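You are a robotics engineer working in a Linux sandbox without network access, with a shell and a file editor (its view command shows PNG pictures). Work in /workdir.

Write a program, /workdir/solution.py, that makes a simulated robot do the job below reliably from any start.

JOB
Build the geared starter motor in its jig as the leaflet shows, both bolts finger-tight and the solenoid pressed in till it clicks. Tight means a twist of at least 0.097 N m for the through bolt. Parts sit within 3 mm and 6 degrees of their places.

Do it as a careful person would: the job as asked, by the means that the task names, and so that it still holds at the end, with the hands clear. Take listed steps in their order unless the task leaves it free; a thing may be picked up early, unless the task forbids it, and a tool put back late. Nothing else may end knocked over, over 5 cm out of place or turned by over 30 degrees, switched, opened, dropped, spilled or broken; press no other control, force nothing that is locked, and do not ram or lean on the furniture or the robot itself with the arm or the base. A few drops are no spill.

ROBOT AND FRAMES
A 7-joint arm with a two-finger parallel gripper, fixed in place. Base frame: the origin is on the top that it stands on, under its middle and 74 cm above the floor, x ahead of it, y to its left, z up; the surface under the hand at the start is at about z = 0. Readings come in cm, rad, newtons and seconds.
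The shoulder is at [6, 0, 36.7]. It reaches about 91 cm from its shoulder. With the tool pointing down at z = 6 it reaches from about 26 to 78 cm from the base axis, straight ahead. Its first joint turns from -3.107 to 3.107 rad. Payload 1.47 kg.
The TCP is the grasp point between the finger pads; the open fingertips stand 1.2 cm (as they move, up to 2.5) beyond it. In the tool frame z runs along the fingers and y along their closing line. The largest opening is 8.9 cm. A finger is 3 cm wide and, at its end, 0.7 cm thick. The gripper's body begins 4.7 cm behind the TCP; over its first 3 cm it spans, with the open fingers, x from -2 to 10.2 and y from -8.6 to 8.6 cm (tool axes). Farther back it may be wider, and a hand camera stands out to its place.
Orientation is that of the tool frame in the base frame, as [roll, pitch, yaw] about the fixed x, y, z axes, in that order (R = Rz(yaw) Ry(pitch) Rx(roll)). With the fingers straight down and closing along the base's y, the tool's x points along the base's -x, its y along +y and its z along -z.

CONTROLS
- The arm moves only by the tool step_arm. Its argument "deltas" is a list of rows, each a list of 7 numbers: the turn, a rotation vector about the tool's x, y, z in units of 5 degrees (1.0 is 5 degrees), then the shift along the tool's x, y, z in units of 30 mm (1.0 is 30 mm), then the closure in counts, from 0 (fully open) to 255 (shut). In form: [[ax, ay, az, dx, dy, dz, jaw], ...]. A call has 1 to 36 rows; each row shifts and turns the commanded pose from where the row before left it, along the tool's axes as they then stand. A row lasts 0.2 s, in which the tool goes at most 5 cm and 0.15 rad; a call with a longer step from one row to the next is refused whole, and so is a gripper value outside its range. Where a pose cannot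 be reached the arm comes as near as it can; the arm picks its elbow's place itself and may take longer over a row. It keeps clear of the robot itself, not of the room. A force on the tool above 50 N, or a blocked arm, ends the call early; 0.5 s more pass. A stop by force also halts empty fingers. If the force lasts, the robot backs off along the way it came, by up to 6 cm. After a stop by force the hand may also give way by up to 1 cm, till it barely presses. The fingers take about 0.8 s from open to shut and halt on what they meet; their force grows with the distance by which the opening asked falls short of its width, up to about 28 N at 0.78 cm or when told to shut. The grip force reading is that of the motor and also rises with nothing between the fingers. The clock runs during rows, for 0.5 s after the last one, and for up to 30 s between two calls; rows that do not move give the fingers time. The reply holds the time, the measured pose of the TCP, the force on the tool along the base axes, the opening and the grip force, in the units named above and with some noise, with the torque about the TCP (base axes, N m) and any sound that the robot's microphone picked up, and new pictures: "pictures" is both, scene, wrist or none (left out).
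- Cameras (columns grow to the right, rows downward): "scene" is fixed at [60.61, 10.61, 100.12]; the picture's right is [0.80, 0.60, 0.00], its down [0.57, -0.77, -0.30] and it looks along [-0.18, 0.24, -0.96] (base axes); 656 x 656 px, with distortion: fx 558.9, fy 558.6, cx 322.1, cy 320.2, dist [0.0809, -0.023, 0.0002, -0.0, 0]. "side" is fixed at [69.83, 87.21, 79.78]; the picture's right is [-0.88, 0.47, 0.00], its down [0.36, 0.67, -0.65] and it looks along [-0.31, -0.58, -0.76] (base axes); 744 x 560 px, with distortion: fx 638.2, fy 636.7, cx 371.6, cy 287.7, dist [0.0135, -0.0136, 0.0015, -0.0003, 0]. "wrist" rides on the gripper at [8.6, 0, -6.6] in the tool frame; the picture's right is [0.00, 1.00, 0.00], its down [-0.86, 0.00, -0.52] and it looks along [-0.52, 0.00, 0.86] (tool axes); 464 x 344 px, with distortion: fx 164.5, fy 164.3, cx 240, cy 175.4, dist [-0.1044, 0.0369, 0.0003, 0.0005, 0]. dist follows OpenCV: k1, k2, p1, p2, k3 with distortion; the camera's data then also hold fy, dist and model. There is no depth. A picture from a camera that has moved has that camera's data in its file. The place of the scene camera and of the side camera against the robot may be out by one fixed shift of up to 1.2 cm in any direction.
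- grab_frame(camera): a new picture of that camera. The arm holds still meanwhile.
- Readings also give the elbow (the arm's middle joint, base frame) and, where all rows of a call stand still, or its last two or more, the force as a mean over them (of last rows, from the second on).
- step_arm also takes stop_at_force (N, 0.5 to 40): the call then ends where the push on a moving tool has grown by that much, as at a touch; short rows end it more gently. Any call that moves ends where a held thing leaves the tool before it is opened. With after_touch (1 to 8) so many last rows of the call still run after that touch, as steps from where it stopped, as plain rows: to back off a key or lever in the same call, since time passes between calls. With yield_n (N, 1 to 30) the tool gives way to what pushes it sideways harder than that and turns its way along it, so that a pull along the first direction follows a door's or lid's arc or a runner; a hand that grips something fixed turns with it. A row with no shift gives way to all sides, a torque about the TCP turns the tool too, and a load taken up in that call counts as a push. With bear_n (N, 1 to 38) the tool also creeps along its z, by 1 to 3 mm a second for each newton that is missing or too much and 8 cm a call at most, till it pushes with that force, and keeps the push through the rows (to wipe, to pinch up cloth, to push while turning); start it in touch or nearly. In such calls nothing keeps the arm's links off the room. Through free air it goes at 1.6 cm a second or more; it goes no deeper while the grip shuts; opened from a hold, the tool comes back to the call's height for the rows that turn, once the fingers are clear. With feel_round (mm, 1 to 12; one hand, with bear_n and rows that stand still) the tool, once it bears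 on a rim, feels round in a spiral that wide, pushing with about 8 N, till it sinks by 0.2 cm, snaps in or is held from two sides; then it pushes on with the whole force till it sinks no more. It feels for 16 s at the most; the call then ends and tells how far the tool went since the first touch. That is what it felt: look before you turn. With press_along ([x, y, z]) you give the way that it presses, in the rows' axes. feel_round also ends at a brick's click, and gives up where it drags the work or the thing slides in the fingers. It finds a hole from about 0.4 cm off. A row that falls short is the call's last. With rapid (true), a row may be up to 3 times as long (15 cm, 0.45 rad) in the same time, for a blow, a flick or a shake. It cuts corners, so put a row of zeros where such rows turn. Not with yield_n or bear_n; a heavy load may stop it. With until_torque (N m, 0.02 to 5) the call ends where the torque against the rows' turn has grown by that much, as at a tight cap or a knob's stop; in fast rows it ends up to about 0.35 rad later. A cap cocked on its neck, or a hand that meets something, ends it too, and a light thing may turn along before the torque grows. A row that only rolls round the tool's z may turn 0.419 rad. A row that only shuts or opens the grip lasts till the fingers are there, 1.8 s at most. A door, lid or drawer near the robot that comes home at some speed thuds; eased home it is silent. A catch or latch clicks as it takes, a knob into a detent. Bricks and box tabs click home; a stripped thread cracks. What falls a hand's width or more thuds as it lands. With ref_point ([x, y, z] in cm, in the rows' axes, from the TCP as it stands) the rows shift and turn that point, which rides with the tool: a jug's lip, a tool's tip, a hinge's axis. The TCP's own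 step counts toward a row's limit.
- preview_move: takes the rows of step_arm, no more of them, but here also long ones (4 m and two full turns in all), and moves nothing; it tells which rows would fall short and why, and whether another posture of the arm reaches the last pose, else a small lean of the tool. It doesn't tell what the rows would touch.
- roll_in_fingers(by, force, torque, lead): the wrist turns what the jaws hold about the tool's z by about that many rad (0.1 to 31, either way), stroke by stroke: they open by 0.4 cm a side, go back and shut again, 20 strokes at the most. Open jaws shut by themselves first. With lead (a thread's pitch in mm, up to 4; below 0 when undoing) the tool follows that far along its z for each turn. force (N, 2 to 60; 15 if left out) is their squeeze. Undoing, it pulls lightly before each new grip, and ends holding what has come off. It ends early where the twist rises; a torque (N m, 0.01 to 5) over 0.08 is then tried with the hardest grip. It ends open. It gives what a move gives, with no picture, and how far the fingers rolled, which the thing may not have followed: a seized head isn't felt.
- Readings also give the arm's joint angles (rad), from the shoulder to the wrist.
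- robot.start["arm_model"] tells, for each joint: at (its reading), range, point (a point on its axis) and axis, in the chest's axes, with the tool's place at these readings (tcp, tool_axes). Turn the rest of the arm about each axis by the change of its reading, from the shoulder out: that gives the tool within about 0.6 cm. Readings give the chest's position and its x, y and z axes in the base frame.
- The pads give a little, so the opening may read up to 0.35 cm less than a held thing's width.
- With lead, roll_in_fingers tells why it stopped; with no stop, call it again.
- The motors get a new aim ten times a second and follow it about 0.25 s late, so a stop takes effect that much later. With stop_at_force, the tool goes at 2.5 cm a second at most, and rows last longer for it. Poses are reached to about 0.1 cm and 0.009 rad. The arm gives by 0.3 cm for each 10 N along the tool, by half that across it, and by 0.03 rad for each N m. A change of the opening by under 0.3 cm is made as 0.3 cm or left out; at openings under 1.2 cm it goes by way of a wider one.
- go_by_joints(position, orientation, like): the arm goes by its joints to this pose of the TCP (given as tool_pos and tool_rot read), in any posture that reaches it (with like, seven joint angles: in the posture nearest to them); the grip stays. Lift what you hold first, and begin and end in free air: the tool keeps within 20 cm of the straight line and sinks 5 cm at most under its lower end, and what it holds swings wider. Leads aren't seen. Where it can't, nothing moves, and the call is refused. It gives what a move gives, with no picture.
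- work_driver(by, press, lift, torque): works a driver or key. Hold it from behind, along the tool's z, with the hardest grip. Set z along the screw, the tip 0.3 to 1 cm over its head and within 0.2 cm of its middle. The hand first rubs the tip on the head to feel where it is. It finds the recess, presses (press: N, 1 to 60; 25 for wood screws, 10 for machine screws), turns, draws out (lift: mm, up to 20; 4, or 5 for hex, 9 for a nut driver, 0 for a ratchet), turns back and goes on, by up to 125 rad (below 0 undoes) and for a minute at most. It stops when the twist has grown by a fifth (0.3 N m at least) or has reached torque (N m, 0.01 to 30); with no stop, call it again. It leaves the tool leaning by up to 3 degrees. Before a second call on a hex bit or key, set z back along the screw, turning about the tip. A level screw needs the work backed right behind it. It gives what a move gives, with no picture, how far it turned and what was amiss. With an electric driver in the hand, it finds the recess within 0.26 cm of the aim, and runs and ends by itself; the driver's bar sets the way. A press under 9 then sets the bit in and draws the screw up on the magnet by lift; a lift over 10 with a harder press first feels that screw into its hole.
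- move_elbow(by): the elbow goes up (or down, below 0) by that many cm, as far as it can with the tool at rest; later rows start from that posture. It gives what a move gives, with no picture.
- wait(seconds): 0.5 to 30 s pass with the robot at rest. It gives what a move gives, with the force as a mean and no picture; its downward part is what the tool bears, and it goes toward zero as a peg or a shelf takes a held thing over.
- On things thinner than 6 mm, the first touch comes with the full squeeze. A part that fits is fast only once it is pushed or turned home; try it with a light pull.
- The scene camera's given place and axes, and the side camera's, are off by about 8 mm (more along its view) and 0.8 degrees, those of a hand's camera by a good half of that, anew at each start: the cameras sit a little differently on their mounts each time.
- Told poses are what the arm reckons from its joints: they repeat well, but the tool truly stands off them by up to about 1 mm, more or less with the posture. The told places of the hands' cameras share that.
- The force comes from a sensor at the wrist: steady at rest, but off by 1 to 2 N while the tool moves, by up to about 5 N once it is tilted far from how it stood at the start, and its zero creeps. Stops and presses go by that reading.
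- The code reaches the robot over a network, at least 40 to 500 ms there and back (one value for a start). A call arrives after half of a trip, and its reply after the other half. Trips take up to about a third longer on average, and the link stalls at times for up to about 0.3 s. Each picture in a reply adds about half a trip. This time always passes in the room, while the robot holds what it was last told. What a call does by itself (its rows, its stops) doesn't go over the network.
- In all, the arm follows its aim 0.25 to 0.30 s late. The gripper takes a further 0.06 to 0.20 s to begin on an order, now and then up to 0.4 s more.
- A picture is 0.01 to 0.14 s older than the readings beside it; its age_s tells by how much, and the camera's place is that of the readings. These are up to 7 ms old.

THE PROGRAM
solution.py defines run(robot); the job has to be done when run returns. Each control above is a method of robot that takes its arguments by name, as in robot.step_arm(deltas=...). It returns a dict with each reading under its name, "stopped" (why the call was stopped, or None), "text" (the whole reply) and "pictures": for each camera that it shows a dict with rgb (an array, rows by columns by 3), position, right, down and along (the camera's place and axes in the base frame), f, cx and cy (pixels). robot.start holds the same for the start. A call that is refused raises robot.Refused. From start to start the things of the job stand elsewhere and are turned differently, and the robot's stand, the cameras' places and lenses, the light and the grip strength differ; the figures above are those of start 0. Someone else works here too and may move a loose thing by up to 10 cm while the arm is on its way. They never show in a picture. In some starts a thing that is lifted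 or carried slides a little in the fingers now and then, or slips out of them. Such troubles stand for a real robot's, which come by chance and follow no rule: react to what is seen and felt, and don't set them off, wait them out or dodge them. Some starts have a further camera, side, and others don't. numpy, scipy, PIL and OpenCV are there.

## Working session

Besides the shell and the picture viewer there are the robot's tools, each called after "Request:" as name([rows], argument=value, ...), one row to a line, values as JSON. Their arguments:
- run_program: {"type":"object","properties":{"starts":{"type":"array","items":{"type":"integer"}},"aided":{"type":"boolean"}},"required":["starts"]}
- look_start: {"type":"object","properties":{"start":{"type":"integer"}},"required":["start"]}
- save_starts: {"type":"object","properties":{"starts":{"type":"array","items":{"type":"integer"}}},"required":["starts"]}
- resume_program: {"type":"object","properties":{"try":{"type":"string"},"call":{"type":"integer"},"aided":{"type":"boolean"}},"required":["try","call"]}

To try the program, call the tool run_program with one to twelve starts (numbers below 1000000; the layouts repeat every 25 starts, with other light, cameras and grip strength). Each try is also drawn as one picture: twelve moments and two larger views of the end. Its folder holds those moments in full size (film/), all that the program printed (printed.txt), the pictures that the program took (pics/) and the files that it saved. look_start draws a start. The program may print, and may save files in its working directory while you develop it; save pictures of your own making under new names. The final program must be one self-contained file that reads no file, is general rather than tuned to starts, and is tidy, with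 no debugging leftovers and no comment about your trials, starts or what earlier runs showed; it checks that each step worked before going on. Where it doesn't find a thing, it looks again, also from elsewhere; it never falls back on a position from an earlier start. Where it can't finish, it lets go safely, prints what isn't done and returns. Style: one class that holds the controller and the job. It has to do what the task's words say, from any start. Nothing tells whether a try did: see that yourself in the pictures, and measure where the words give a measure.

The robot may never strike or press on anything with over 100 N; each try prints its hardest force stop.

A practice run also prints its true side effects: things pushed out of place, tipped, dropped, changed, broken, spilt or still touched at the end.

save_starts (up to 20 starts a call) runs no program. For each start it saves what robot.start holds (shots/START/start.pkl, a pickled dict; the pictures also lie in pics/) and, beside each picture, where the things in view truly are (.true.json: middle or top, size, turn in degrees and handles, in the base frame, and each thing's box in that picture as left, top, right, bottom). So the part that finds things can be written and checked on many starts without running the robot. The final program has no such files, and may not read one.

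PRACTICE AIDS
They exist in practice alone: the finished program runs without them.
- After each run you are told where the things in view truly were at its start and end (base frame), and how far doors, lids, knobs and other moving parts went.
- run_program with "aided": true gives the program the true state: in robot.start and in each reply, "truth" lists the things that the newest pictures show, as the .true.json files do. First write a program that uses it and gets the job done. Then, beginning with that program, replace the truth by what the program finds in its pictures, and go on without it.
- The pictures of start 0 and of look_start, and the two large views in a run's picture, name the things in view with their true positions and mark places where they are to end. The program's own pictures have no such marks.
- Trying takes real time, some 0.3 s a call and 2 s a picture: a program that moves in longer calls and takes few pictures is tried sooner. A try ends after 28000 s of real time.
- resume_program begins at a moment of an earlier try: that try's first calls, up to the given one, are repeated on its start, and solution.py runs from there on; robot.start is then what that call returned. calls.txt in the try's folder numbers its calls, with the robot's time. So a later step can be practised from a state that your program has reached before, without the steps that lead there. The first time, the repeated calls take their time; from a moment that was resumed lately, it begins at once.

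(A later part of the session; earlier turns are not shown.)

```bash
cd /workdir && sed -n 880,1289p src/2_job.py; ps aux | grep t_ins | head -3; ls -la /tmp/ins.txt
```

```text
            self.doubt(seen)
            raise
        way = seen.pose[:3, 2] if grip.usual and grip.way[2] > 0.8 else grip.way
        in_jig = apart(seen.pose, self.jig) < 7
        lift = max(6.0, (part.lead + 1) * in_jig)
        if self.threaded(part, seen.pose):
            lift = 1.8 if part.model is BOLT else 0.3
        path = [shift(*up * way) @ self.aim for up in (0.2, 0.6, 1.2, lift) if up <= lift]
        if not (self.follow(path, 2.5, stop_at_force=15) if in_jig else self.follow(path, 8.0)):
            raise Trouble(f'the {part.name} did not come up')
        return goes_in

    def threaded(self, part, pose):
        """Whether a part is a bolt that is through the end cover, or the cover with one through it."""
        if part.model is COVER:
            return apart(pose, self.jig) < 3 and any(bolt.name in self.built for bolt in BOLTS)
        return through_cover(part, self.jig @ self.seat_of(part), pose)

    def take(self, part, seen, grip, above):
        """Goes down round a part, closes on it and finds how it sits in the fingers."""
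        grasp = seen.pose @ grip.tool
        if not self.follow([grasp], 2.5, stop_at_force=5):
            if self.tool[2, 3] > grasp[2, 3] + 0.2:
                raise Trouble(f'the fingers met something beside the {part.name}')
            self.follow([raised(self.aim, 0.15)], 2.0)
        near, thing, others = self.look(), Thing(*seen[:2]), self.things(seen)
        keyed = bool(period_of(part)) or not grip.usual
        in_view = share_in_view(near, thing, others) > 0.25
        sigmas = [0.2, 0.2, 0.06, 0, 0, 0.1 * keyed]
        if in_view and self.stands_free(seen) and fit_pose([near], thing, others, sigmas).score < 0.4:
            raise Trouble(f'the {part.name} is not between the fingers')
        fit = fit_pose([above, near][:1 + in_view], thing, others, sigmas)
        self.grip(-1)
        view = self.look()
        if abs(self.opening - grip.width) > min(0.35, grip.width / 3):
            raise Trouble(f'the fingers did not close on the {part.name}')
        self.forget(seen)
        pose = self.tool @ squared(part, grip, inverse(self.tool) @ (fit if fit.score > 0.3 else seen).pose)
        fit = fit_pose([view], Thing(part.model, pose), others, [0.1, 0.1, 0.01, 0.01, 0.01, 0.008])
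        self.held, self.hold, self.taken_from = part, grip, seen.pose
        self.in_hand = inverse(self.tool) @ (fit.pose if in_view and fit.score > 0.4 else pose)

    def holding(self):
        return self.held is not None and self.opening > self.hold.width - 0.45

    def check_grip(self):
        if not self.holding():
            raise Trouble(f'the {self.held.name} has slipped')

    def see_held(self, view):
        """Finds how the part sits in the fingers now."""
        self.check_grip()
        part, others, usual = self.held, self.things('held'), self.hold.usual
        if part.model is BOLT:
            return self.see_bolt_tip(view)
        keyed, thing = usual and bool(period_of(part)), Thing(part.model, self.tool @ self.in_hand)
        pinch = self.tool @ shift(*apply(self.in_hand, self.hold.pivot * UP))
        sigmas = [0.1, 0.1, 0.01, 0.01, 0.01, 0.01 * keyed] if usual else [0.1, 0.1, 0.05, 0.01, 0.02, 0]
        fit = fit_pose([view], thing, others, sigmas, frame=pinch)
        slides = [pinch @ shift(x, 0, z) @ turn(y=angle) @ inverse(pinch)
                  for x in np.arange(-0.72, 0.73, 0.08) for z in np.arange(-0.4, 0.9, 0.08)
                  for angle in np.arange(-0.3, 0.31, 0.03)]
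        slid = fit_pose([view], thing._replace(pose=edge_scan(view, thing, others, slides)), others,
                        [0.3, 0.1, 0.3, 0.01, 0.1, 0.1 * keyed], frame=pinch)
        before, after = (project(view, apply(pose, thing.model.points)) for pose in (fit.pose, slid.pose))
        if slid.score > fit.score + 0.1 and np.linalg.norm(after - before, axis=1).max() > 2:
            fit = slid
        if fit.score >= 0.4:
            self.in_hand = inverse(self.tool) @ fit.pose
        elif usual:
            raise Trouble(f'the {part.name} is not seen in the fingers')

    def see_bolt_tip(self, view):
        """A held bolt can only tilt straight towards the camera or away from it, which shows
        in nothing but where its colour ends."""
        pose, eye = self.tool @ self.in_hand, view.pose[:3, 3]
        head, tip = apply(pose, 12.1 * UP), pose[:3, 3]
        across = np.cross(unit(tip - head), unit(eye - tip)) @ self.tool[:3, 1]
        if abs(across) < 0.2:
            return
        axis, angles = np.sign(across) * self.tool[:3, 1], np.arange(-0.35, 0.35, 0.002)
        tips = head + Rotation.from_rotvec(np.outer(angles, axis)).apply(tip - head)
        end = np.argmax(sample(view.maps[GOLD], project(view, tips)[None])[0] < 0.3)
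        angle = angles[end] - 0.008
        if end and abs(angle) > 0.019:
            self.in_hand = inverse(self.tool) @ turn_about(head, angle * axis) @ pose

    # ---- putting in

    def line_up(self, part, seat):
        """Looks from over the seat. Gives the seat shifted into line with the pin or hole that
        the part meets first."""
        view = self.look()
        self.see_held(view)
        if self.hold.usual or share_in_view(view, Thing(JIG, self.jig), self.things('jig')) > 0.5:
            self.see_jig(view)
        entry = seat[:3, 3]
        if part.model is PLANET:
            entry = apply(self.see_carrier(view), entry)
        elif part.model is BOLT:
            cover = self.see_built(view, PARTS['end cover'])
            if cover.score < 0.55:
                self.strike_off(PARTS['end cover'])
                raise Trouble('the end cover has moved')
            entry = apply(cover.pose @ inverse(self.built['end cover']), entry + part.lead * UP)
        return self.jig @ shift(*(entry - seat[:3, 3])[:2]) @ seat

    def tool_for(self, pose, up=0.0):
        """The tool's pose that has the held part so far over a pose."""
        return raised(pose, up) @ inverse(self.in_hand)

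    def lower(self, entry, home, lead, end, enough, slack=0.0):
        """Lowers the held part till it bears. Where it is stopped before it is low enough, it
        looks whether it has slid and tries a little to each side. Returns whether it is down."""
        def gap():
            return (self.tool @ self.in_hand)[2, 3] - home[2, 3]

        way = [(entry, lead + 0.4), (entry, lead - 0.55), (home, lead - 0.8), (home, end)]
        probes, lowest, aside, centre = [], np.inf, np.zeros(3), np.zeros(3)
        while True:
            self.follow([shift(*aside) @ self.tool_for(pose, up) for pose, up in way if up < gap()],
                        1.1, stop_at_force=8)
            if gap() >= enough and len(probes) % 6 == 0 and self.held.model is not BOLT:
                with suppress(Trouble):
                    self.see_held(self.look())
            self.check_grip()
            if gap() < lowest - 0.35:
                probes, lowest, centre = PROBES[:4 if gap() < enough + slack else None], gap(), aside
            if gap() < enough or not probes:
                return gap() < enough + slack
            aside = centre + probes.pop(0)
            start = self.tool_for(entry if gap() > lead - 0.55 else home, gap() + 0.3)
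            self.follow([raised(self.aim, 0.3), shift(*aside) @ start], 2.0, stop_at_force=20)

    def let_go(self):
        """Opens the fingers a little and draws them up off the part."""
        thing = Thing(self.held.model, self.tool @ self.in_hand)
        self.grip(max(self.opening, 1.2) + 0.8)
        if not self.hold.usual:
            self.still(8)
        self.held = None
        self.hint_at(*thing)
        low = apply(self.tool, fingertip(self.opening) * UP)[2] - 1.5 * abs(self.tool[2, 0])
        self.rise(max(points_of([thing])[:, 2].max() - low, 0) + 2.0)

    def bring_over_seat(self, part):
        """Returns where the held part is to go, and that pose in line with its way in."""
        seat, pose = self.seat_of(part), self.tool @ self.in_hand
        if self.threaded(part, pose):
            yaw = yaw_of(inverse(self.jig) @ pose)
            seat = seat @ turn(z=yaw - wrap(yaw, period_of(part)) if part.folds else yaw)
            self.follow([self.tool_for(self.jig @ seat, pose[2, 3] - part.seat)], 0.5, stop_at_force=12)
            return Goal(seat, 0.0), self.jig @ seat
        for _ in range(4):
            goal = self.plan_place(part, self.hold, self.in_hand, self.things('held'))
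            if goal is None:
                raise Trouble(f'the {part.name} cannot be put in as it is held')
            self.travel(self.tool_for(self.jig @ goal.pose, part.lead + 2.0))
            entry = self.line_up(part, goal.pose)
            over = self.tool_for(entry, part.lead + 0.6)
            if apart(over, self.tool) < 0.6 and np.linalg.norm(spin_of(inverse(over) @ self.tool)) < 0.06:
                break
        self.follow([over], 4.0)
        return goal, entry

    def place(self, part):
        goal, entry = self.bring_over_seat(part)
        if part.model is BOLT:
            # Once it is well into the cover it is let go in any case, as it would lift the cover.
            end, enough = max(goal.short, BOLT_SINKS), part.lead - 2.0
        else:
            end, enough = goal.short or -0.5, goal.short + 0.15
        # A part that has slid down along the camera's line of sight seems higher than it is.
        slack = 0.4 if part.lead > 0.9 else 0.15
        if not self.lower(entry, self.jig @ goal.pose, part.lead, end, enough, slack):
            raise Trouble(f'the {part.name} does not go into its seat')
        self.let_go()
        self.built[part.name] = goal.pose
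        self.check_seated(part, self.look() if self.hold.usual else None)
        self.hint_at(part.model)

    def check_seated(self, part, view=None):
        """Strikes a part off those in the jig unless it is seen in its seat."""
        seat = self.built[part.name]
        if view is None:
            view = self.look_at(apply(self.jig @ seat, height_of(part.model) * UP), 0.0, 5.0) or self.look()
        with suppress(Trouble):
            self.see_jig(view)
        fit = self.see_built(view, part)
        if (fit.score < 0.45 or not in_seat(part, seat, fit.pose)
                or part.model is BOLT and not self.stands_straight(part)):
            self.strike_off(part)
            raise Trouble(f'the {part.name} does not sit in its place')

    def strike_off(self, part):
        self.hints.append(Thing(part.model, self.jig @ self.built.pop(part.name)))

    def stands_straight(self, bolt):
        """Whether a bolt's shank is seen to run into its thread, from two sides."""
        for side in (0.9, -0.9):
            seat = self.jig @ self.built[bolt.name]
            x, y = (seat - self.jig)[:2, 3]
            yaw = wrap(np.arctan2(y, x) + side - azimuth(seat[:3, 3]))
            view = self.look_at(apply(seat, height_of(BOLT) * UP), np.clip(yaw, -2.2, 2.2), 5.0)
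            if view is not None and self.shank_in_view(view, bolt) < 0.6:
                return False
        return True

    def shank_in_view(self, view, bolt):
        """How much of a seated bolt's lower shank has its colour, or is hidden."""
        with suppress(Trouble):
            self.see_jig(view)
        eye = view.pose[:3, 3]
        shank = apply(self.jig @ self.built[bolt.name], np.outer(np.arange(0.8, 3.0, 0.2), UP))
        cover = cast(self.things(bolt.name), eye, unit(shank - eye), 0.2)[0]
        hidden = cover < np.linalg.norm(shank - eye, axis=1)
        return np.mean(hidden | (sample(view.maps[GOLD], project(view, shank)[None])[0] > 0.3))

    def set_down(self, part):
        """Puts the held part on a free spot, upright if it can."""
        with suppress(Trouble):
            self.see_held(self.look())
        self.check_grip()
        things, goal = self.things('held'), None
        for tilt in (0.0, part.fallen.tilt):
            goal = goal or self.plan_rest(part, self.hold, self.in_hand, things, self.free_spots(things), tilt)
        if goal is None:
            raise Trouble(f'there is no room for the {part.name}')
        self.travel(self.tool_for(goal.pose, 7.0))
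        if self.follow([self.tool_for(goal.pose, goal.short + 0.6)], 2.5, stop_at_force=5):
            self.follow([self.tool_for(goal.pose, goal.short or -0.4)], 0.5, stop_at_force=3)
        self.check_grip()
        self.let_go()

    def put_back(self, part):
        self.travel(self.tool_for(self.taken_from, 7.0))
        if not self.lower(self.taken_from, self.taken_from, 6.0, -0.5, 0.8):
            raise Trouble(f'the {part.name} does not go back')
        self.let_go()

    def recover(self):
        """Gets the hand empty and up after a step that did not work."""
        part, ways = self.held, [self.put_back, self.set_down]
        if self.holding() and self.threaded(part, self.tool @ self.in_hand):
            self.let_go()
        for put_away in ways[::-1] if part and part.fallen.rights else ways:
            if self.holding():
                self.follow([raised(self.aim, 1.0)], 2.0)
                with suppress(Trouble):
                    put_away(part)
        if self.holding():
            self.follow([raised(self.aim, -self.tool[2, 3])], 2.5, stop_at_force=4)
            self.let_go()
        elif self.held:
            self.hint_at(part.model, self.taken_from, self.jig @ self.seat_of(part))
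            self.held, self.knocked = None, apart(self.tool, self.jig) < 15
        if self.jaw == 255:
            self.grip(self.opening + 1.0)
        with suppress(Trouble):
            self.rise(max(1.0, 20 - self.tool[2, 3]))

    def advance(self, part):
        """Takes the next step towards having the part in the jig. Returns False if one is lost."""
        for wanted in (part, TALLEST):
            if self.missing(wanted) > 0:
                return self.search(wanted)
        last = PARTS[list(self.built)[-1]] if self.built else None
        knocked, self.knocked = self.knocked, False
        if knocked and last and not any(last.model is shape for shape in (SHAFT, PLANET, BOLT)):
            self.check_seated(last)
        if self.pick(part):
            self.place(part)
        else:
            self.set_down(part)
        return True

    def put_in(self, parts):
        """Works on the first of the parts that is not in the jig, till all are."""
        steps = Counter()
        while todo := [part for part in parts if part.name not in self.built]:
            part = todo[0]
            if steps[part.name] > 14:
                raise Trouble(f'the {part.name} could not be put in')
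            steps[part.name] += 1
            try:
                if not self.advance(part):
                    steps[part.name] += 7
            except (Trouble, self.robot.Refused) as trouble:
                print(f'Trying again, as {trouble}.')
                self.recover()

    def persist(self, step, *arguments):
        """Takes a step, up to five times where it does not work."""
        for _ in range(4):
            try:
                return step(*arguments)
            except (Trouble, self.robot.Refused) as trouble:
                print(f'Trying again, as {trouble}.')
                self.recover()
        return step(*arguments)

    # ---- fastening

    def reach_for(self, part, opening, height, yaws):
        """Brings the open fingers, pointing straight down, to a height on a part in the jig."""
        def over(pose, up):
            tools = [pointing_down(apply(pose, (height + up) * UP), yaw_of(pose) + yaw)
                     @ shift(z=-fingertip(opening)) for yaw in yaws]
            return min(tools, key=lambda tool: abs(polar(tool)[3]))

        self.jaw = jaw_for(opening)
        self.travel(over(self.jig @ self.built[part.name], 2.8))
        view = self.look()
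        self.see_jig(view)
        fit = self.see_built(view, part)
        if fit.score < 0.35:
            self.strike_off(part)
            raise Trouble(f'the {part.name} is not seen in its place')
        x, y, z = self.built[part.name][:3, 3]
        if fit.pose[2, 3] > z + 0.3:
            z = fit.pose[2, 3]
            self.built[part.name] = shift(x, y, min(z, part.seat))
        pose = self.jig @ shift(x, y, z) @ turn(z=yaw_of(fit.pose))
        self.travel(over(pose, 2.0))
        if not self.follow([over(pose, 0.0)], 2.5, stop_at_force=6):
            raise Trouble(f'the fingers met something at the {part.name}')

    def screw(self, bolt, angle):
        """Turns a bolt in by an angle at the most. Returns the twist that stopped it, or 0."""
        self.reach_for(bolt, bolt.width + 1.2, bolt.tips + 0.1, HEXAGON)
        turned, why = 0.0, None
        while turned < angle - 0.2 and not why:
            reply = self.note(self.robot.roll_in_fingers(
                by=min(angle - turned, 17.0), force=40 if angle < 7 else 15, torque=TIGHT_TORQUE,
                lead=PITCH_MM))
            turned, why = turned + max(reply['fingers rolled'], 0.5), reply['stopped']
        self.jaw = jaw_for(bolt.width + 1.2)
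        self.rise(3.0)
        self.built[bolt.name] = raised(self.built[bolt.name], -ADVANCE * min(turned, self.turn_left(bolt)))
        if 'nothing' in (why or ''):
            self.check_seated(bolt)
        about = re.search(r'about ([\d.]+) N m', why or '')
        return float(about[1]) if about else TIGHT_TORQUE * ('torque asked for' in (why or ''))

    def turn_left(self, bolt):
        return (self.built[bolt.name][2, 3] - bolt.seat + THREAD_LENGTH) / ADVANCE

    def tighten(self, bolt, tries):
        """Returns whether the bolt took the twist with its head down on the cover."""
        return any(self.screw(bolt, max(self.turn_left(bolt), 4.0) + 2.5) >= LEAST_TORQUE
                   and self.turn_left(bolt) < 6 for _ in range(tries))

    def tighten_bolts(self):
        """Runs both bolts down before either is tight, as one alone would cock the cover, and
        goes over them a second time, as each shifts the load on the other."""
        self.put_in(MOTOR)
        self.check_seated(PARTS['end cover'])
        self.screw(BOLTS[1], self.turn_left(BOLTS[1]) - 4.0)
        for bolt in BOLTS:
            if not self.tighten(bolt, 5):
                self.strike_off(bolt)
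                raise Trouble(f'{bolt.name} does not get tight')
        for bolt in BOLTS:
            self.tighten(bolt, 2)

    def press_home(self, part):
        """Presses on the solenoid with the fingertips, harder and harder, till it clicks."""
        self.put_in([part])
        if self.clicked:
            return
        self.reach_for(part, 1.3, height_of(part.model) + 0.4, SQUARE[1::2])
        start = self.aim
        self.follow([raised(start, -1.8)], 1.0, stop_at_force=5)
        for _ in range(14):
            if self.clicked or np.linalg.norm(self.reply['wrist_force']) > 43:
                break
            # The arm bends outward under the load, which each step takes back.
            back = (start - self.tool)[:2, 3] + GIVE * np.array(self.reply['wrist_force'][:2])
            self.follow([shift(*np.clip(0.8 * back, -0.15, 0.15), -0.18) @ self.aim], 1.5)
        self.rise(start[2, 3] + 3.0 - self.aim[2, 3])
        if not self.clicked:
            raise Trouble(f'the {part.name} did not click')
        self.check_seated(part, self.look())

    def build(self):
        self.find_jig()
        self.persist(self.calibrate_hand_camera)
        self.put_in(MOTOR)
        self.persist(self.tighten_bolts)
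        self.tight, self.clicked = True, False
        self.persist(self.press_home, PARTS['solenoid'])
        self.park()

    def work(self):
        """Does the job, or as much of it as can be done."""
        try:
            self.build()
            print('The starter motor is built.')
        except (Trouble, self.robot.Refused) as trouble:
            with suppress(Trouble, self.robot.Refused):
                self.recover()
                self.rise(10.0)
            left = [f'the {name} is not in its place' for name in PARTS if name not in self.built]
            left += ['the bolts are not tight'] * (not self.tight)
            left += ['the solenoid is not pressed in'] * (not (self.tight and self.clicked))
            print(f'Stopped, as {trouble}. Not done: {"; ".join(left)}.')


def run(robot):
    StarterBuilder(robot).work()
-rw-r--r-- 1 agent agent 0 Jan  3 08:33 /tmp/ins.txt
```

```bash
cd /workdir && sed -n 1,400p src/1_vision.py
```

```text
"""Builds the geared starter motor in its jig, in the order of the leaflet.

Each thing is modelled as a few coloured prisms. The same models serve to find it in a
picture, to fit its pose to the picture's edges and to keep the hand clear of it.
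Lengths are in cm, angles in rad, poses are 4 x 4 matrices in the base frame.
"""
import itertools
import re
from collections import Counter, namedtuple
from contextlib import suppress
from functools import lru_cache

import cv2
import numpy as np
from scipy.spatial.transform import Rotation

# ------------------------------------------------------------------------------ poses

UP = np.array([0.0, 0.0, 1.0])


def wrap(angle, period=2 * np.pi):
    return (angle + period / 2) % period - period / 2


def shift(x=0.0, y=0.0, z=0.0):
    pose = np.eye(4)
    pose[:3, 3] = x, y, z
    return pose


def turn(x=0.0, y=0.0, z=0.0):
    pose = np.eye(4)
    pose[:3, :3] = Rotation.from_rotvec([x, y, z]).as_matrix()
    return pose


def turn_about(point, vector):
    return shift(*point) @ turn(*vector) @ shift(*-np.asarray(point))


def inverse(pose):
    return np.linalg.inv(pose)


def apply(pose, points):
    return np.asarray(points, float) @ pose[:3, :3].T + pose[:3, 3]


def unit(vectors):
    return vectors / np.maximum(np.linalg.norm(vectors, axis=-1, keepdims=True), 1e-9)


def heading(angles):
    return np.stack([np.cos(angles), np.sin(angles), np.zeros_like(angles)], -1)


def swing(a, b):
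    """The shortest rotation vector that takes direction a to direction b."""
    axis = np.cross(a, b)
    return unit(axis) * np.arctan2(np.linalg.norm(axis), np.dot(a, b))


def spin_of(pose):
    return Rotation.from_matrix(pose[:3, :3]).as_rotvec()


def between(a, b, share):
    return shift(*share * (b[:3, 3] - a[:3, 3])) @ a @ turn(*share * spin_of(inverse(a) @ b))


def yaw_of(pose):
    return np.arctan2(pose[1, 0], pose[0, 0])


def tilt_of(pose):
    return np.arccos(np.clip(pose[2, 2], -1, 1))


def apart(a, b):
    """The level distance between two poses."""
    return np.linalg.norm(a[:2, 3] - b[:2, 3])


# ----------------------------------------------------------------------------- models

LIGHT, GREY, STEEL, DARK, BLACK, BRASS, OCHRE, GOLD, COPPER, RUST, BLUE, WOOD = range(12)
BRIGHTNESS = np.array([200, 105, 105, 42, 15, 200, 105, 120, 115, 65, 85, 110])
WALL_COLOUR = {LIGHT: GREY, GREY: GREY, STEEL: DARK, DARK: BLACK, BLACK: BLACK, BRASS: OCHRE,
               OCHRE: OCHRE, GOLD: GOLD, COPPER: RUST, BLUE: DARK}
FACETS = heading(np.arange(24) * np.pi / 12)

Prism = namedtuple('Prism', 'circles low high top wall holes planes reach centre radius')
Model = namedtuple('Model', 'prisms points tangents')
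Thing = namedtuple('Thing', 'model pose')


def prism(circles, low, high, colour, holes=(), wall=None):
    """The convex hull of circles (x, y, r), counterclockwise, between two heights.

    Holes are (x, y, r, depth of the chamfer)."""
    circles = np.array(circles, float)
    sides = np.vstack([FACETS, heading(hull_angles(circles))])
    reach = (sides[:, :2] @ circles[:, :2].T + circles[:, 2]).max(1)
    middle = circles[:, :2].mean(0)
    across = (np.linalg.norm(circles[:, :2] - middle, axis=1) + circles[:, 2]).max()
    return Prism(circles, low, high, colour, WALL_COLOUR[colour] if wall is None else wall,
                 holes, np.vstack([UP, -UP, sides]), np.r_[high, -low, reach],
                 np.r_[middle, (low + high) / 2], np.hypot(across, (high - low) / 2))


def disc(radius, low, high, colour, bore=0.0, chamfer=0.0, at=(0, 0), wall=None):
    holes = [(*at, bore, chamfer)] if bore else ()
    return prism([(*at, radius)], low, high, colour, holes, wall)


def box(x0, x1, y0, y1, low, high, colour, holes=()):
    return prism([(x0, y0, 0), (x1, y0, 0), (x1, y1, 0), (x0, y1, 0)], low, high, colour, holes)


def hull_angles(circles):
    """Directions of the outward normals of the straight sides of a hull of circles."""
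    if len(circles) == 1:
        return np.zeros(0)
    step = np.roll(circles, -1, 0) - circles
    return np.arctan2(step[:, 1], step[:, 0]) - np.arccos(-step[:, 2] / np.hypot(*step[:, :2].T))


def outline(circles, height):
    """Rows of (point, tangent) round a hull of circles."""
    def fractions(length):
        count = int(np.ceil(min(length / 0.12, 8 * np.sqrt(length))))
        return (np.arange(count) + 0.5) / max(count, 1)

    def row(circle, angle):
        x, y, r = circle
        c, s = np.cos(angle), np.sin(angle)
        return x + r * c, y + r * s, height, -s, c, 0

    circles = np.asarray(circles, float)
    if len(circles) == 1:
        return [row(circles[0], 2 * np.pi * f) for f in fractions(2 * np.pi * circles[0, 2])]
    rows, angles = [], hull_angles(circles)
    for i, (a, b) in enumerate(zip(circles, np.roll(circles, -1, 0))):
        arc = (angles[i] - angles[i - 1]) % (2 * np.pi)
        rows += [row(a, angles[i - 1] + arc * f) for f in fractions(arc * a[2] / 2)]
        rows += [row(a + (b - a) * f, angles[i]) for f in fractions(np.hypot(*(b - a)[:2]) / 2)]
    return rows


def model(*prisms):
    rows = []
    for p in prisms:
        rows += outline(p.circles, p.high) + outline(p.circles, p.low)
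        for x, y, r, chamfer in p.holes:
            rows += outline([(x, y, r)], p.high - chamfer) + outline([(x, y, r)], p.low + chamfer)
    rows = np.array(rows)
    return Model(prisms, rows[:, :3], rows[:, 3:])


def height_of(shape):
    return shape.points[:, 2].max()


def middle_of(thing):
    return apply(thing.pose, height_of(thing.model) / 2 * UP)


PINS = 1.35 * heading(np.radians([90, 210, 330]))
BOLT_SPAN = 4.0
SOCKET_Y = -5.6
DECK = 6.0

JIG = model(
    prism([(BOLT_SPAN, 0, 1.0), (0, 0, 3.5), (-BOLT_SPAN, 0, 1.0), (0, SOCKET_Y, 2.3)],
          4.4, DECK, LIGHT,
          [(0, 0, 1.485, 0.23), (0, SOCKET_Y, 0.94, 0.24),
           (BOLT_SPAN, 0, 0.335, 0.25), (-BOLT_SPAN, 0, 0.335, 0.25)]),
    box(-7.82, 7.82, -11.0, 7.45, 0, 0.6, BLUE),
    *[disc(0.8, 0.6, 0.85, LIGHT, at=(x, y), wall=LIGHT)
      for x in (-6.8, 6.8) for y in (-9.97, 6.42)])
SHAFT = model(
    disc(0.5, 0, 1.0, LIGHT), disc(1.2, 1.0, 2.4, GREY), disc(1.44, 2.4, 5.2, STEEL),
    disc(2.18, 5.2, 5.97, STEEL),
    *[disc(0.24, 5.97, 6.95, LIGHT, at=pin[:2], wall=DARK) for pin in PINS])
PLANET = model(disc(0.82, 0, 1.0, BRASS, 0.27, 0.02))
RING = model(disc(2.7, 0, 2.35, LIGHT, 2.22))
SHIELD = model(disc(2.2, 0, 0.16, LIGHT, 0.53, 0.06), disc(2.7, 0.16, 0.4, LIGHT, 0.53),
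               disc(1.16, 0.4, 1.4, LIGHT, 0.53, 0.2))
ARMATURE = model(
    disc(0.47, 0, 2.4, LIGHT), disc(1.6, 2.4, 2.9, COPPER), disc(2.0, 2.9, 6.3, GREY),
    disc(1.7, 6.3, 6.8, COPPER), disc(1.1, 6.8, 8.5, COPPER), disc(0.4, 8.5, 9.72, LIGHT))
CASING = model(
    disc(3.1, 0, 6.78, DARK, 2.75), disc(3.1, 6.78, 7.41, LIGHT, 2.75, wall=LIGHT),
    disc(3.1, 7.41, 8.2, DARK, 2.75), disc(2.76, 4.0, 7.62, DARK, 2.09))
BRUSH_PLATE = model(
    disc(3.08, 0, 0.3, COPPER, 1.16),
    box(1.4, 2.4, -0.6, 0.6, 0.3, 1.3, BRASS), box(-2.4, -1.4, -0.6, 0.6, 0.3, 1.3, BRASS),
    box(-0.6, 0.6, 1.4, 2.4, 0.3, 1.3, BRASS), box(-0.6, 0.6, -2.4, -1.4, 0.3, 1.3, BRASS))
COVER = model(
    disc(3.1, 0, 1.5, LIGHT, 2.75),
    prism([(BOLT_SPAN, 0, 0.9), (0, 0, 3.1), (-BOLT_SPAN, 0, 0.9), (0, 0, 3.1)], 1.5, 2.1, LIGHT,
          [(BOLT_SPAN, 0, 0.35, 0.13), (-BOLT_SPAN, 0, 0.35, 0.13), (0, 0, 0.44, 0.06)]),
    disc(1.17, 2.1, 3.2, LIGHT))
BOLT = model(
    disc(0.3, 0, 11.45, GOLD), disc(0.75, 11.45, 11.6, BRASS),
    prism(0.68 * heading(np.arange(6) * np.pi / 3), 11.6, 12.6, BRASS))
BOLT_HEAD = model(*BOLT.prisms[1:])
SOLENOID = model(
    disc(0.9, 0, 1.5, GREY), disc(2.0, 1.5, 5.45, BRASS), disc(1.9, 5.45, 6.4, DARK),
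    *[disc(r, low, high, COPPER, at=(x, 0))
      for x in (-1, 1) for r, low, high in ((0.5, 6.4, 6.85), (0.28, 6.85, 7.58))])

# The racks and the deck's props are given in the jig's frame, the robot's stand in the base frame.
RACKS = model(box(13.9, 20.1, -13.6, 8.6, 0, 5.6, OCHRE), box(24.9, 28.1, -6.1, 4.1, 0, 5.6, OCHRE),
              disc(2.4, 0.6, 4.2, GREY, 1.7), box(-3.0, 3.0, -4.3, -2.0, 0.6, 4.2, BLUE))
STAND = model(box(-13.5, 14.3, -13.5, 21.5, 5.0, 10.2, DARK), disc(12.0, 0, 5.0, DARK),
              disc(6.0, 10.2, 30.0, LIGHT, at=(6, 0)))
LEAFLET = model(box(-21, 21, 0.3, 29.7, -0.1, 0, LIGHT))
LEAFLET_SLOPE = np.radians(63)


def fingertip(opening):
    """How far the fingertips stand beyond the TCP; the fingers swing on 5.5 cm links."""
    return np.sqrt(5.5 ** 2 - (opening / 2 - 0.89) ** 2) - 3.0


def hand_prisms(opening):
    """The fingers, knuckles and palm in the tool frame."""
    tip, half = fingertip(opening), opening / 2
    prisms = [box(-2, 2, -5, 5, -7.7, -4.7, LIGHT)]
    for inner, outer, low, high in ((0, 0.75, 3.7, 0), (0.2, 2.2, 5.0, 3.7), (0.2, 4.1, 8.5, 5.0)):
        for side in (-1, 1):
            y0, y1 = sorted((side * (half + inner), side * (half + outer)))
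            prisms.append(box(-1.55, 1.55, y0, y1, tip - low, tip - high, BLACK))
    return prisms


@lru_cache(64)
def hand_model(opening):
    """The hand with its camera and the wrist, and points on their outside, in the tool frame."""
    prisms = hand_prisms(opening) + [
        box(-3.8, 3.8, -5.2, 5.2, -15, -7.7, LIGHT), disc(4.8, -29, -15, LIGHT),
        box(3.8, 11.0, -2.2, 2.2, -12, -5.6, BLACK), box(-6.3, -2, -2.3, 2.3, -13, -7.7, BLACK)]
    points = []
    for p in prisms:
        stride, rise = (1, 0.7) if p.high > 0 else (3, 2.5)
        for height in np.linspace(p.low, p.high, 2 + int((p.high - p.low) / rise)):
            points += [row[:3] for row in outline(p.circles, height)[::stride]]
            points += [(x, y, height) for x, y, _ in p.circles]
    return Model(prisms, np.array(points), None)


def clearance(points, things, limit=3.0):
    """The least distance from the points to the things, up to a limit; negative inside."""
    least = limit
    for shape, pose in things:
        local = apply(inverse(pose), points)
        for p in shape.prisms:
            near = local[np.linalg.norm(local - p.centre, axis=1) < p.radius + limit]
            if len(near):
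                least = min(least, (near @ p.planes.T - p.reach).max(1).min())
    return least


def points_of(things, stride=1):
    return np.vstack([apply(pose, shape.points[::stride]) for shape, pose in things])


def room_round(movers, things, limit):
    """The least gap between what moves and the things or the bench, up to a limit."""
    points = points_of(movers)
    return min(clearance(points, things, limit), clearance(points_of(things, 3), movers, limit),
               max(10 * points[:, 2].min(), -1.0))


def cast(things, origin, rays, grow=0.0):
    """Distance and colour of what each unit ray meets first; inf and WOOD for none."""
    depth, colour = np.full(len(rays), np.inf), np.full(len(rays), WOOD)
    for shape, pose in things:
        eye, local = apply(inverse(pose), origin), rays @ pose[:3, :3]
        for p in shape.prisms:
            towards = p.centre - eye
            index = np.flatnonzero(towards @ towards - (local @ towards) ** 2
                                   < (p.radius + 2 * abs(grow)) ** 2)
            if not len(index):
                continue
            d = local[index]
            rate = d @ p.planes.T + 1e-12
            t = (p.reach + grow - p.planes @ eye) / rate
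            entries = np.where(rate < 0, t, -np.inf)
            enter, leave = entries.max(1), np.where(rate > 0, t, np.inf).min(1)
            lit = (p.planes @ pose[2, :3])[entries.argmax(1)] > 0.6
            for x, y, r, _ in p.holes:
                offset = eye[:2] - (x, y)
                inside = np.linalg.norm(offset + enter[:, None] * d[:, :2], axis=1) < r - grow
                a, b = (d[:, :2] ** 2).sum(1) + 1e-12, d[:, :2] @ offset
                root = np.sqrt(np.maximum(b * b - a * (offset @ offset - (r - grow) ** 2), 0))
                enter = np.where(inside, (root - b) / a, enter)
                lit &= ~inside
            hit = (enter < leave) & (enter > 0) & (enter < depth[index])
            depth[index[hit]] = enter[hit]
            colour[index[hit]] = np.where(lit[hit], p.top, p.wall)
    return depth, colour


# ----------------------------------------------------------------------------- vision

View = namedtuple('View', 'pose focal centre dist image maps hand')
Match = namedtuple('Match', 'points found normals polarity expected')
Fit = namedtuple('Fit', 'pose score')


def colour_maps(image):
    """For each model colour, how well each pixel agrees with it (0 to 1)."""
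    def ramp(value, zero, one):
        return np.clip((value - zero) / (one - zero), 0, 1)

    red, green, blue = cv2.split(cv2.GaussianBlur(image, (0, 0), 0.6))
    a, b = np.log((red + 10) / (green + 10)), np.log((blue + 10) / (green + 10))
    warmth, yellow = a - b, -a - b
    neutral = ramp(warmth, 0.30, 0.20) * ramp(warmth, -0.24, -0.14)
    black = ramp(np.maximum(red, blue), 70, 45)
    brass = ramp(yellow, 0.13, 0.26)
    copper = ramp(a, 0.33, 0.43) * ramp(yellow, 0.25, 0.1)
    maps = {LIGHT: neutral * ramp(green, 100, 145), GREY: neutral * ramp(green, 25, 55),
            STEEL: neutral * ramp(green, 35, 55) * ramp(green, 180, 150),
            DARK: np.maximum(black, neutral * ramp(green, 130, 90)), BLACK: black,
            BRASS: brass * ramp(green, 90, 130), OCHRE: brass, GOLD: ramp(yellow, 0.16, 0.48),
            COPPER: copper, RUST: copper, BLUE: ramp(warmth, -0.06, -0.16)}
    return [maps[colour].astype(np.float32) for colour in range(WOOD)]


def make_view(picture, mount=np.eye(4), hand=()):
    """A picture with its camera's pose, corrected by the error of the mount."""
    pose = shift(*picture['position'])
    axes = np.array([picture['right'], picture['down'], picture['along']]).T
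    pose[:3, :3] = Rotation.from_matrix(axes).as_matrix()
    image = np.asarray(picture['rgb'], np.float32)
    return View(pose @ mount, np.array([picture['f'], picture.get('fy', picture['f'])]),
                np.array([picture['cx'], picture['cy']]), picture.get('dist', np.zeros(5)),
                image, colour_maps(image), list(hand))


def project(view, points):
    local = (points - view.pose[:3, 3]) @ view.pose[:3, :3]
    depth = np.maximum(local[..., 2], 0.1)
    x, y = np.clip(local[..., 0] / depth, -1.9, 1.9), np.clip(local[..., 1] / depth, -1.9, 1.9)
    k1, k2, p1, p2, k3 = view.dist
    limit = 1.5 * np.sum((view.centre / view.focal) ** 2)
    r2 = np.minimum(x * x + y * y, limit)
    gain = 1 + r2 * (k1 + r2 * (k2 + r2 * k3))
    bent = np.stack([x * gain + 2 * p1 * x * y + p2 * (r2 + 2 * x * x),
                     y * gain + 2 * p2 * x * y + p1 * (r2 + 2 * y * y)], -1)
    return bent * view.focal + view.centre


def in_picture(view, pixels, margin=3):
    size = np.array(view.image.shape[1::-1])
    return ((pixels > margin) & (pixels < size - 1 - margin)).all(-1)


def sample(image, pixels, method=cv2.INTER_LINEAR):
    return cv2.remap(image, pixels.astype(np.float32), None, method,
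                     borderMode=cv2.BORDER_REPLICATE)


def colour_scores(view, shape, poses, radius, others):
    """Slides a drawing of the model, in each of the poses, over a level square.

    Returns the scores by pose, row and column, and the step between the rows and the columns.
    What the hand or other things hide counts as unknown."""
    eye, nothing = view.pose[:3, 3], (np.zeros((len(poses), 1, 1), np.float32), 1.0)
    middle = apply(poses[0], (shape.points.min(0) + shape.points.max(0)) / 2)
    size = np.ptp(shape.points, axis=0).max()
    cell = max(1.2 * np.linalg.norm(middle - eye) / view.focal[0], size / 50)
    halo = int(np.ceil(max(0.5, size / 20) / cell))
    rays = np.vstack([apply(pose, shape.points[::3]) for pose in poses]) - eye
    if rays[:, 2].max() > -1:
        return nothing
    shadow = eye + rays * ((middle[2] - eye[2]) / rays[:, 2:])
    half = int(np.abs(shadow - middle).max() / cell) + halo + 2
    steps = int(radius / cell)
    if half > 150:
        return nothing
    line = np.arange(-half - steps, half + steps + 1) * cell
    plane = middle + np.stack([*np.meshgrid(line, line), np.zeros((len(line),) * 2)], -1)
    pixels, rays = project(view, plane), unit(plane - eye)
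    cover = cast([*others, *view.hand], eye, rays.reshape(-1, 3), 0.1)[0].reshape(plane.shape[:2])
    seen = in_picture(view, pixels, 0) & (cover > np.linalg.norm(plane - eye, axis=-1))
    if not seen.any():
        return nothing
    ground = [np.where(seen, sample(m, pixels), np.float32(0.35)) for m in view.maps]
    inner = rays[steps:len(line) - steps, steps:len(line) - steps]
    scores = []
    for pose in poses:
        drawing = cast([Thing(shape, pose)], eye, inner.reshape(-1, 3))[1].reshape(inner.shape[:2])
        areas = np.bincount(drawing.ravel(), minlength=WOOD + 1)[:WOOD]
        weights = areas ** 0.7 * np.where(np.arange(WOOD) == GREY, 0.4, 1)
        weights /= max(weights.sum(), 1e-9)
```

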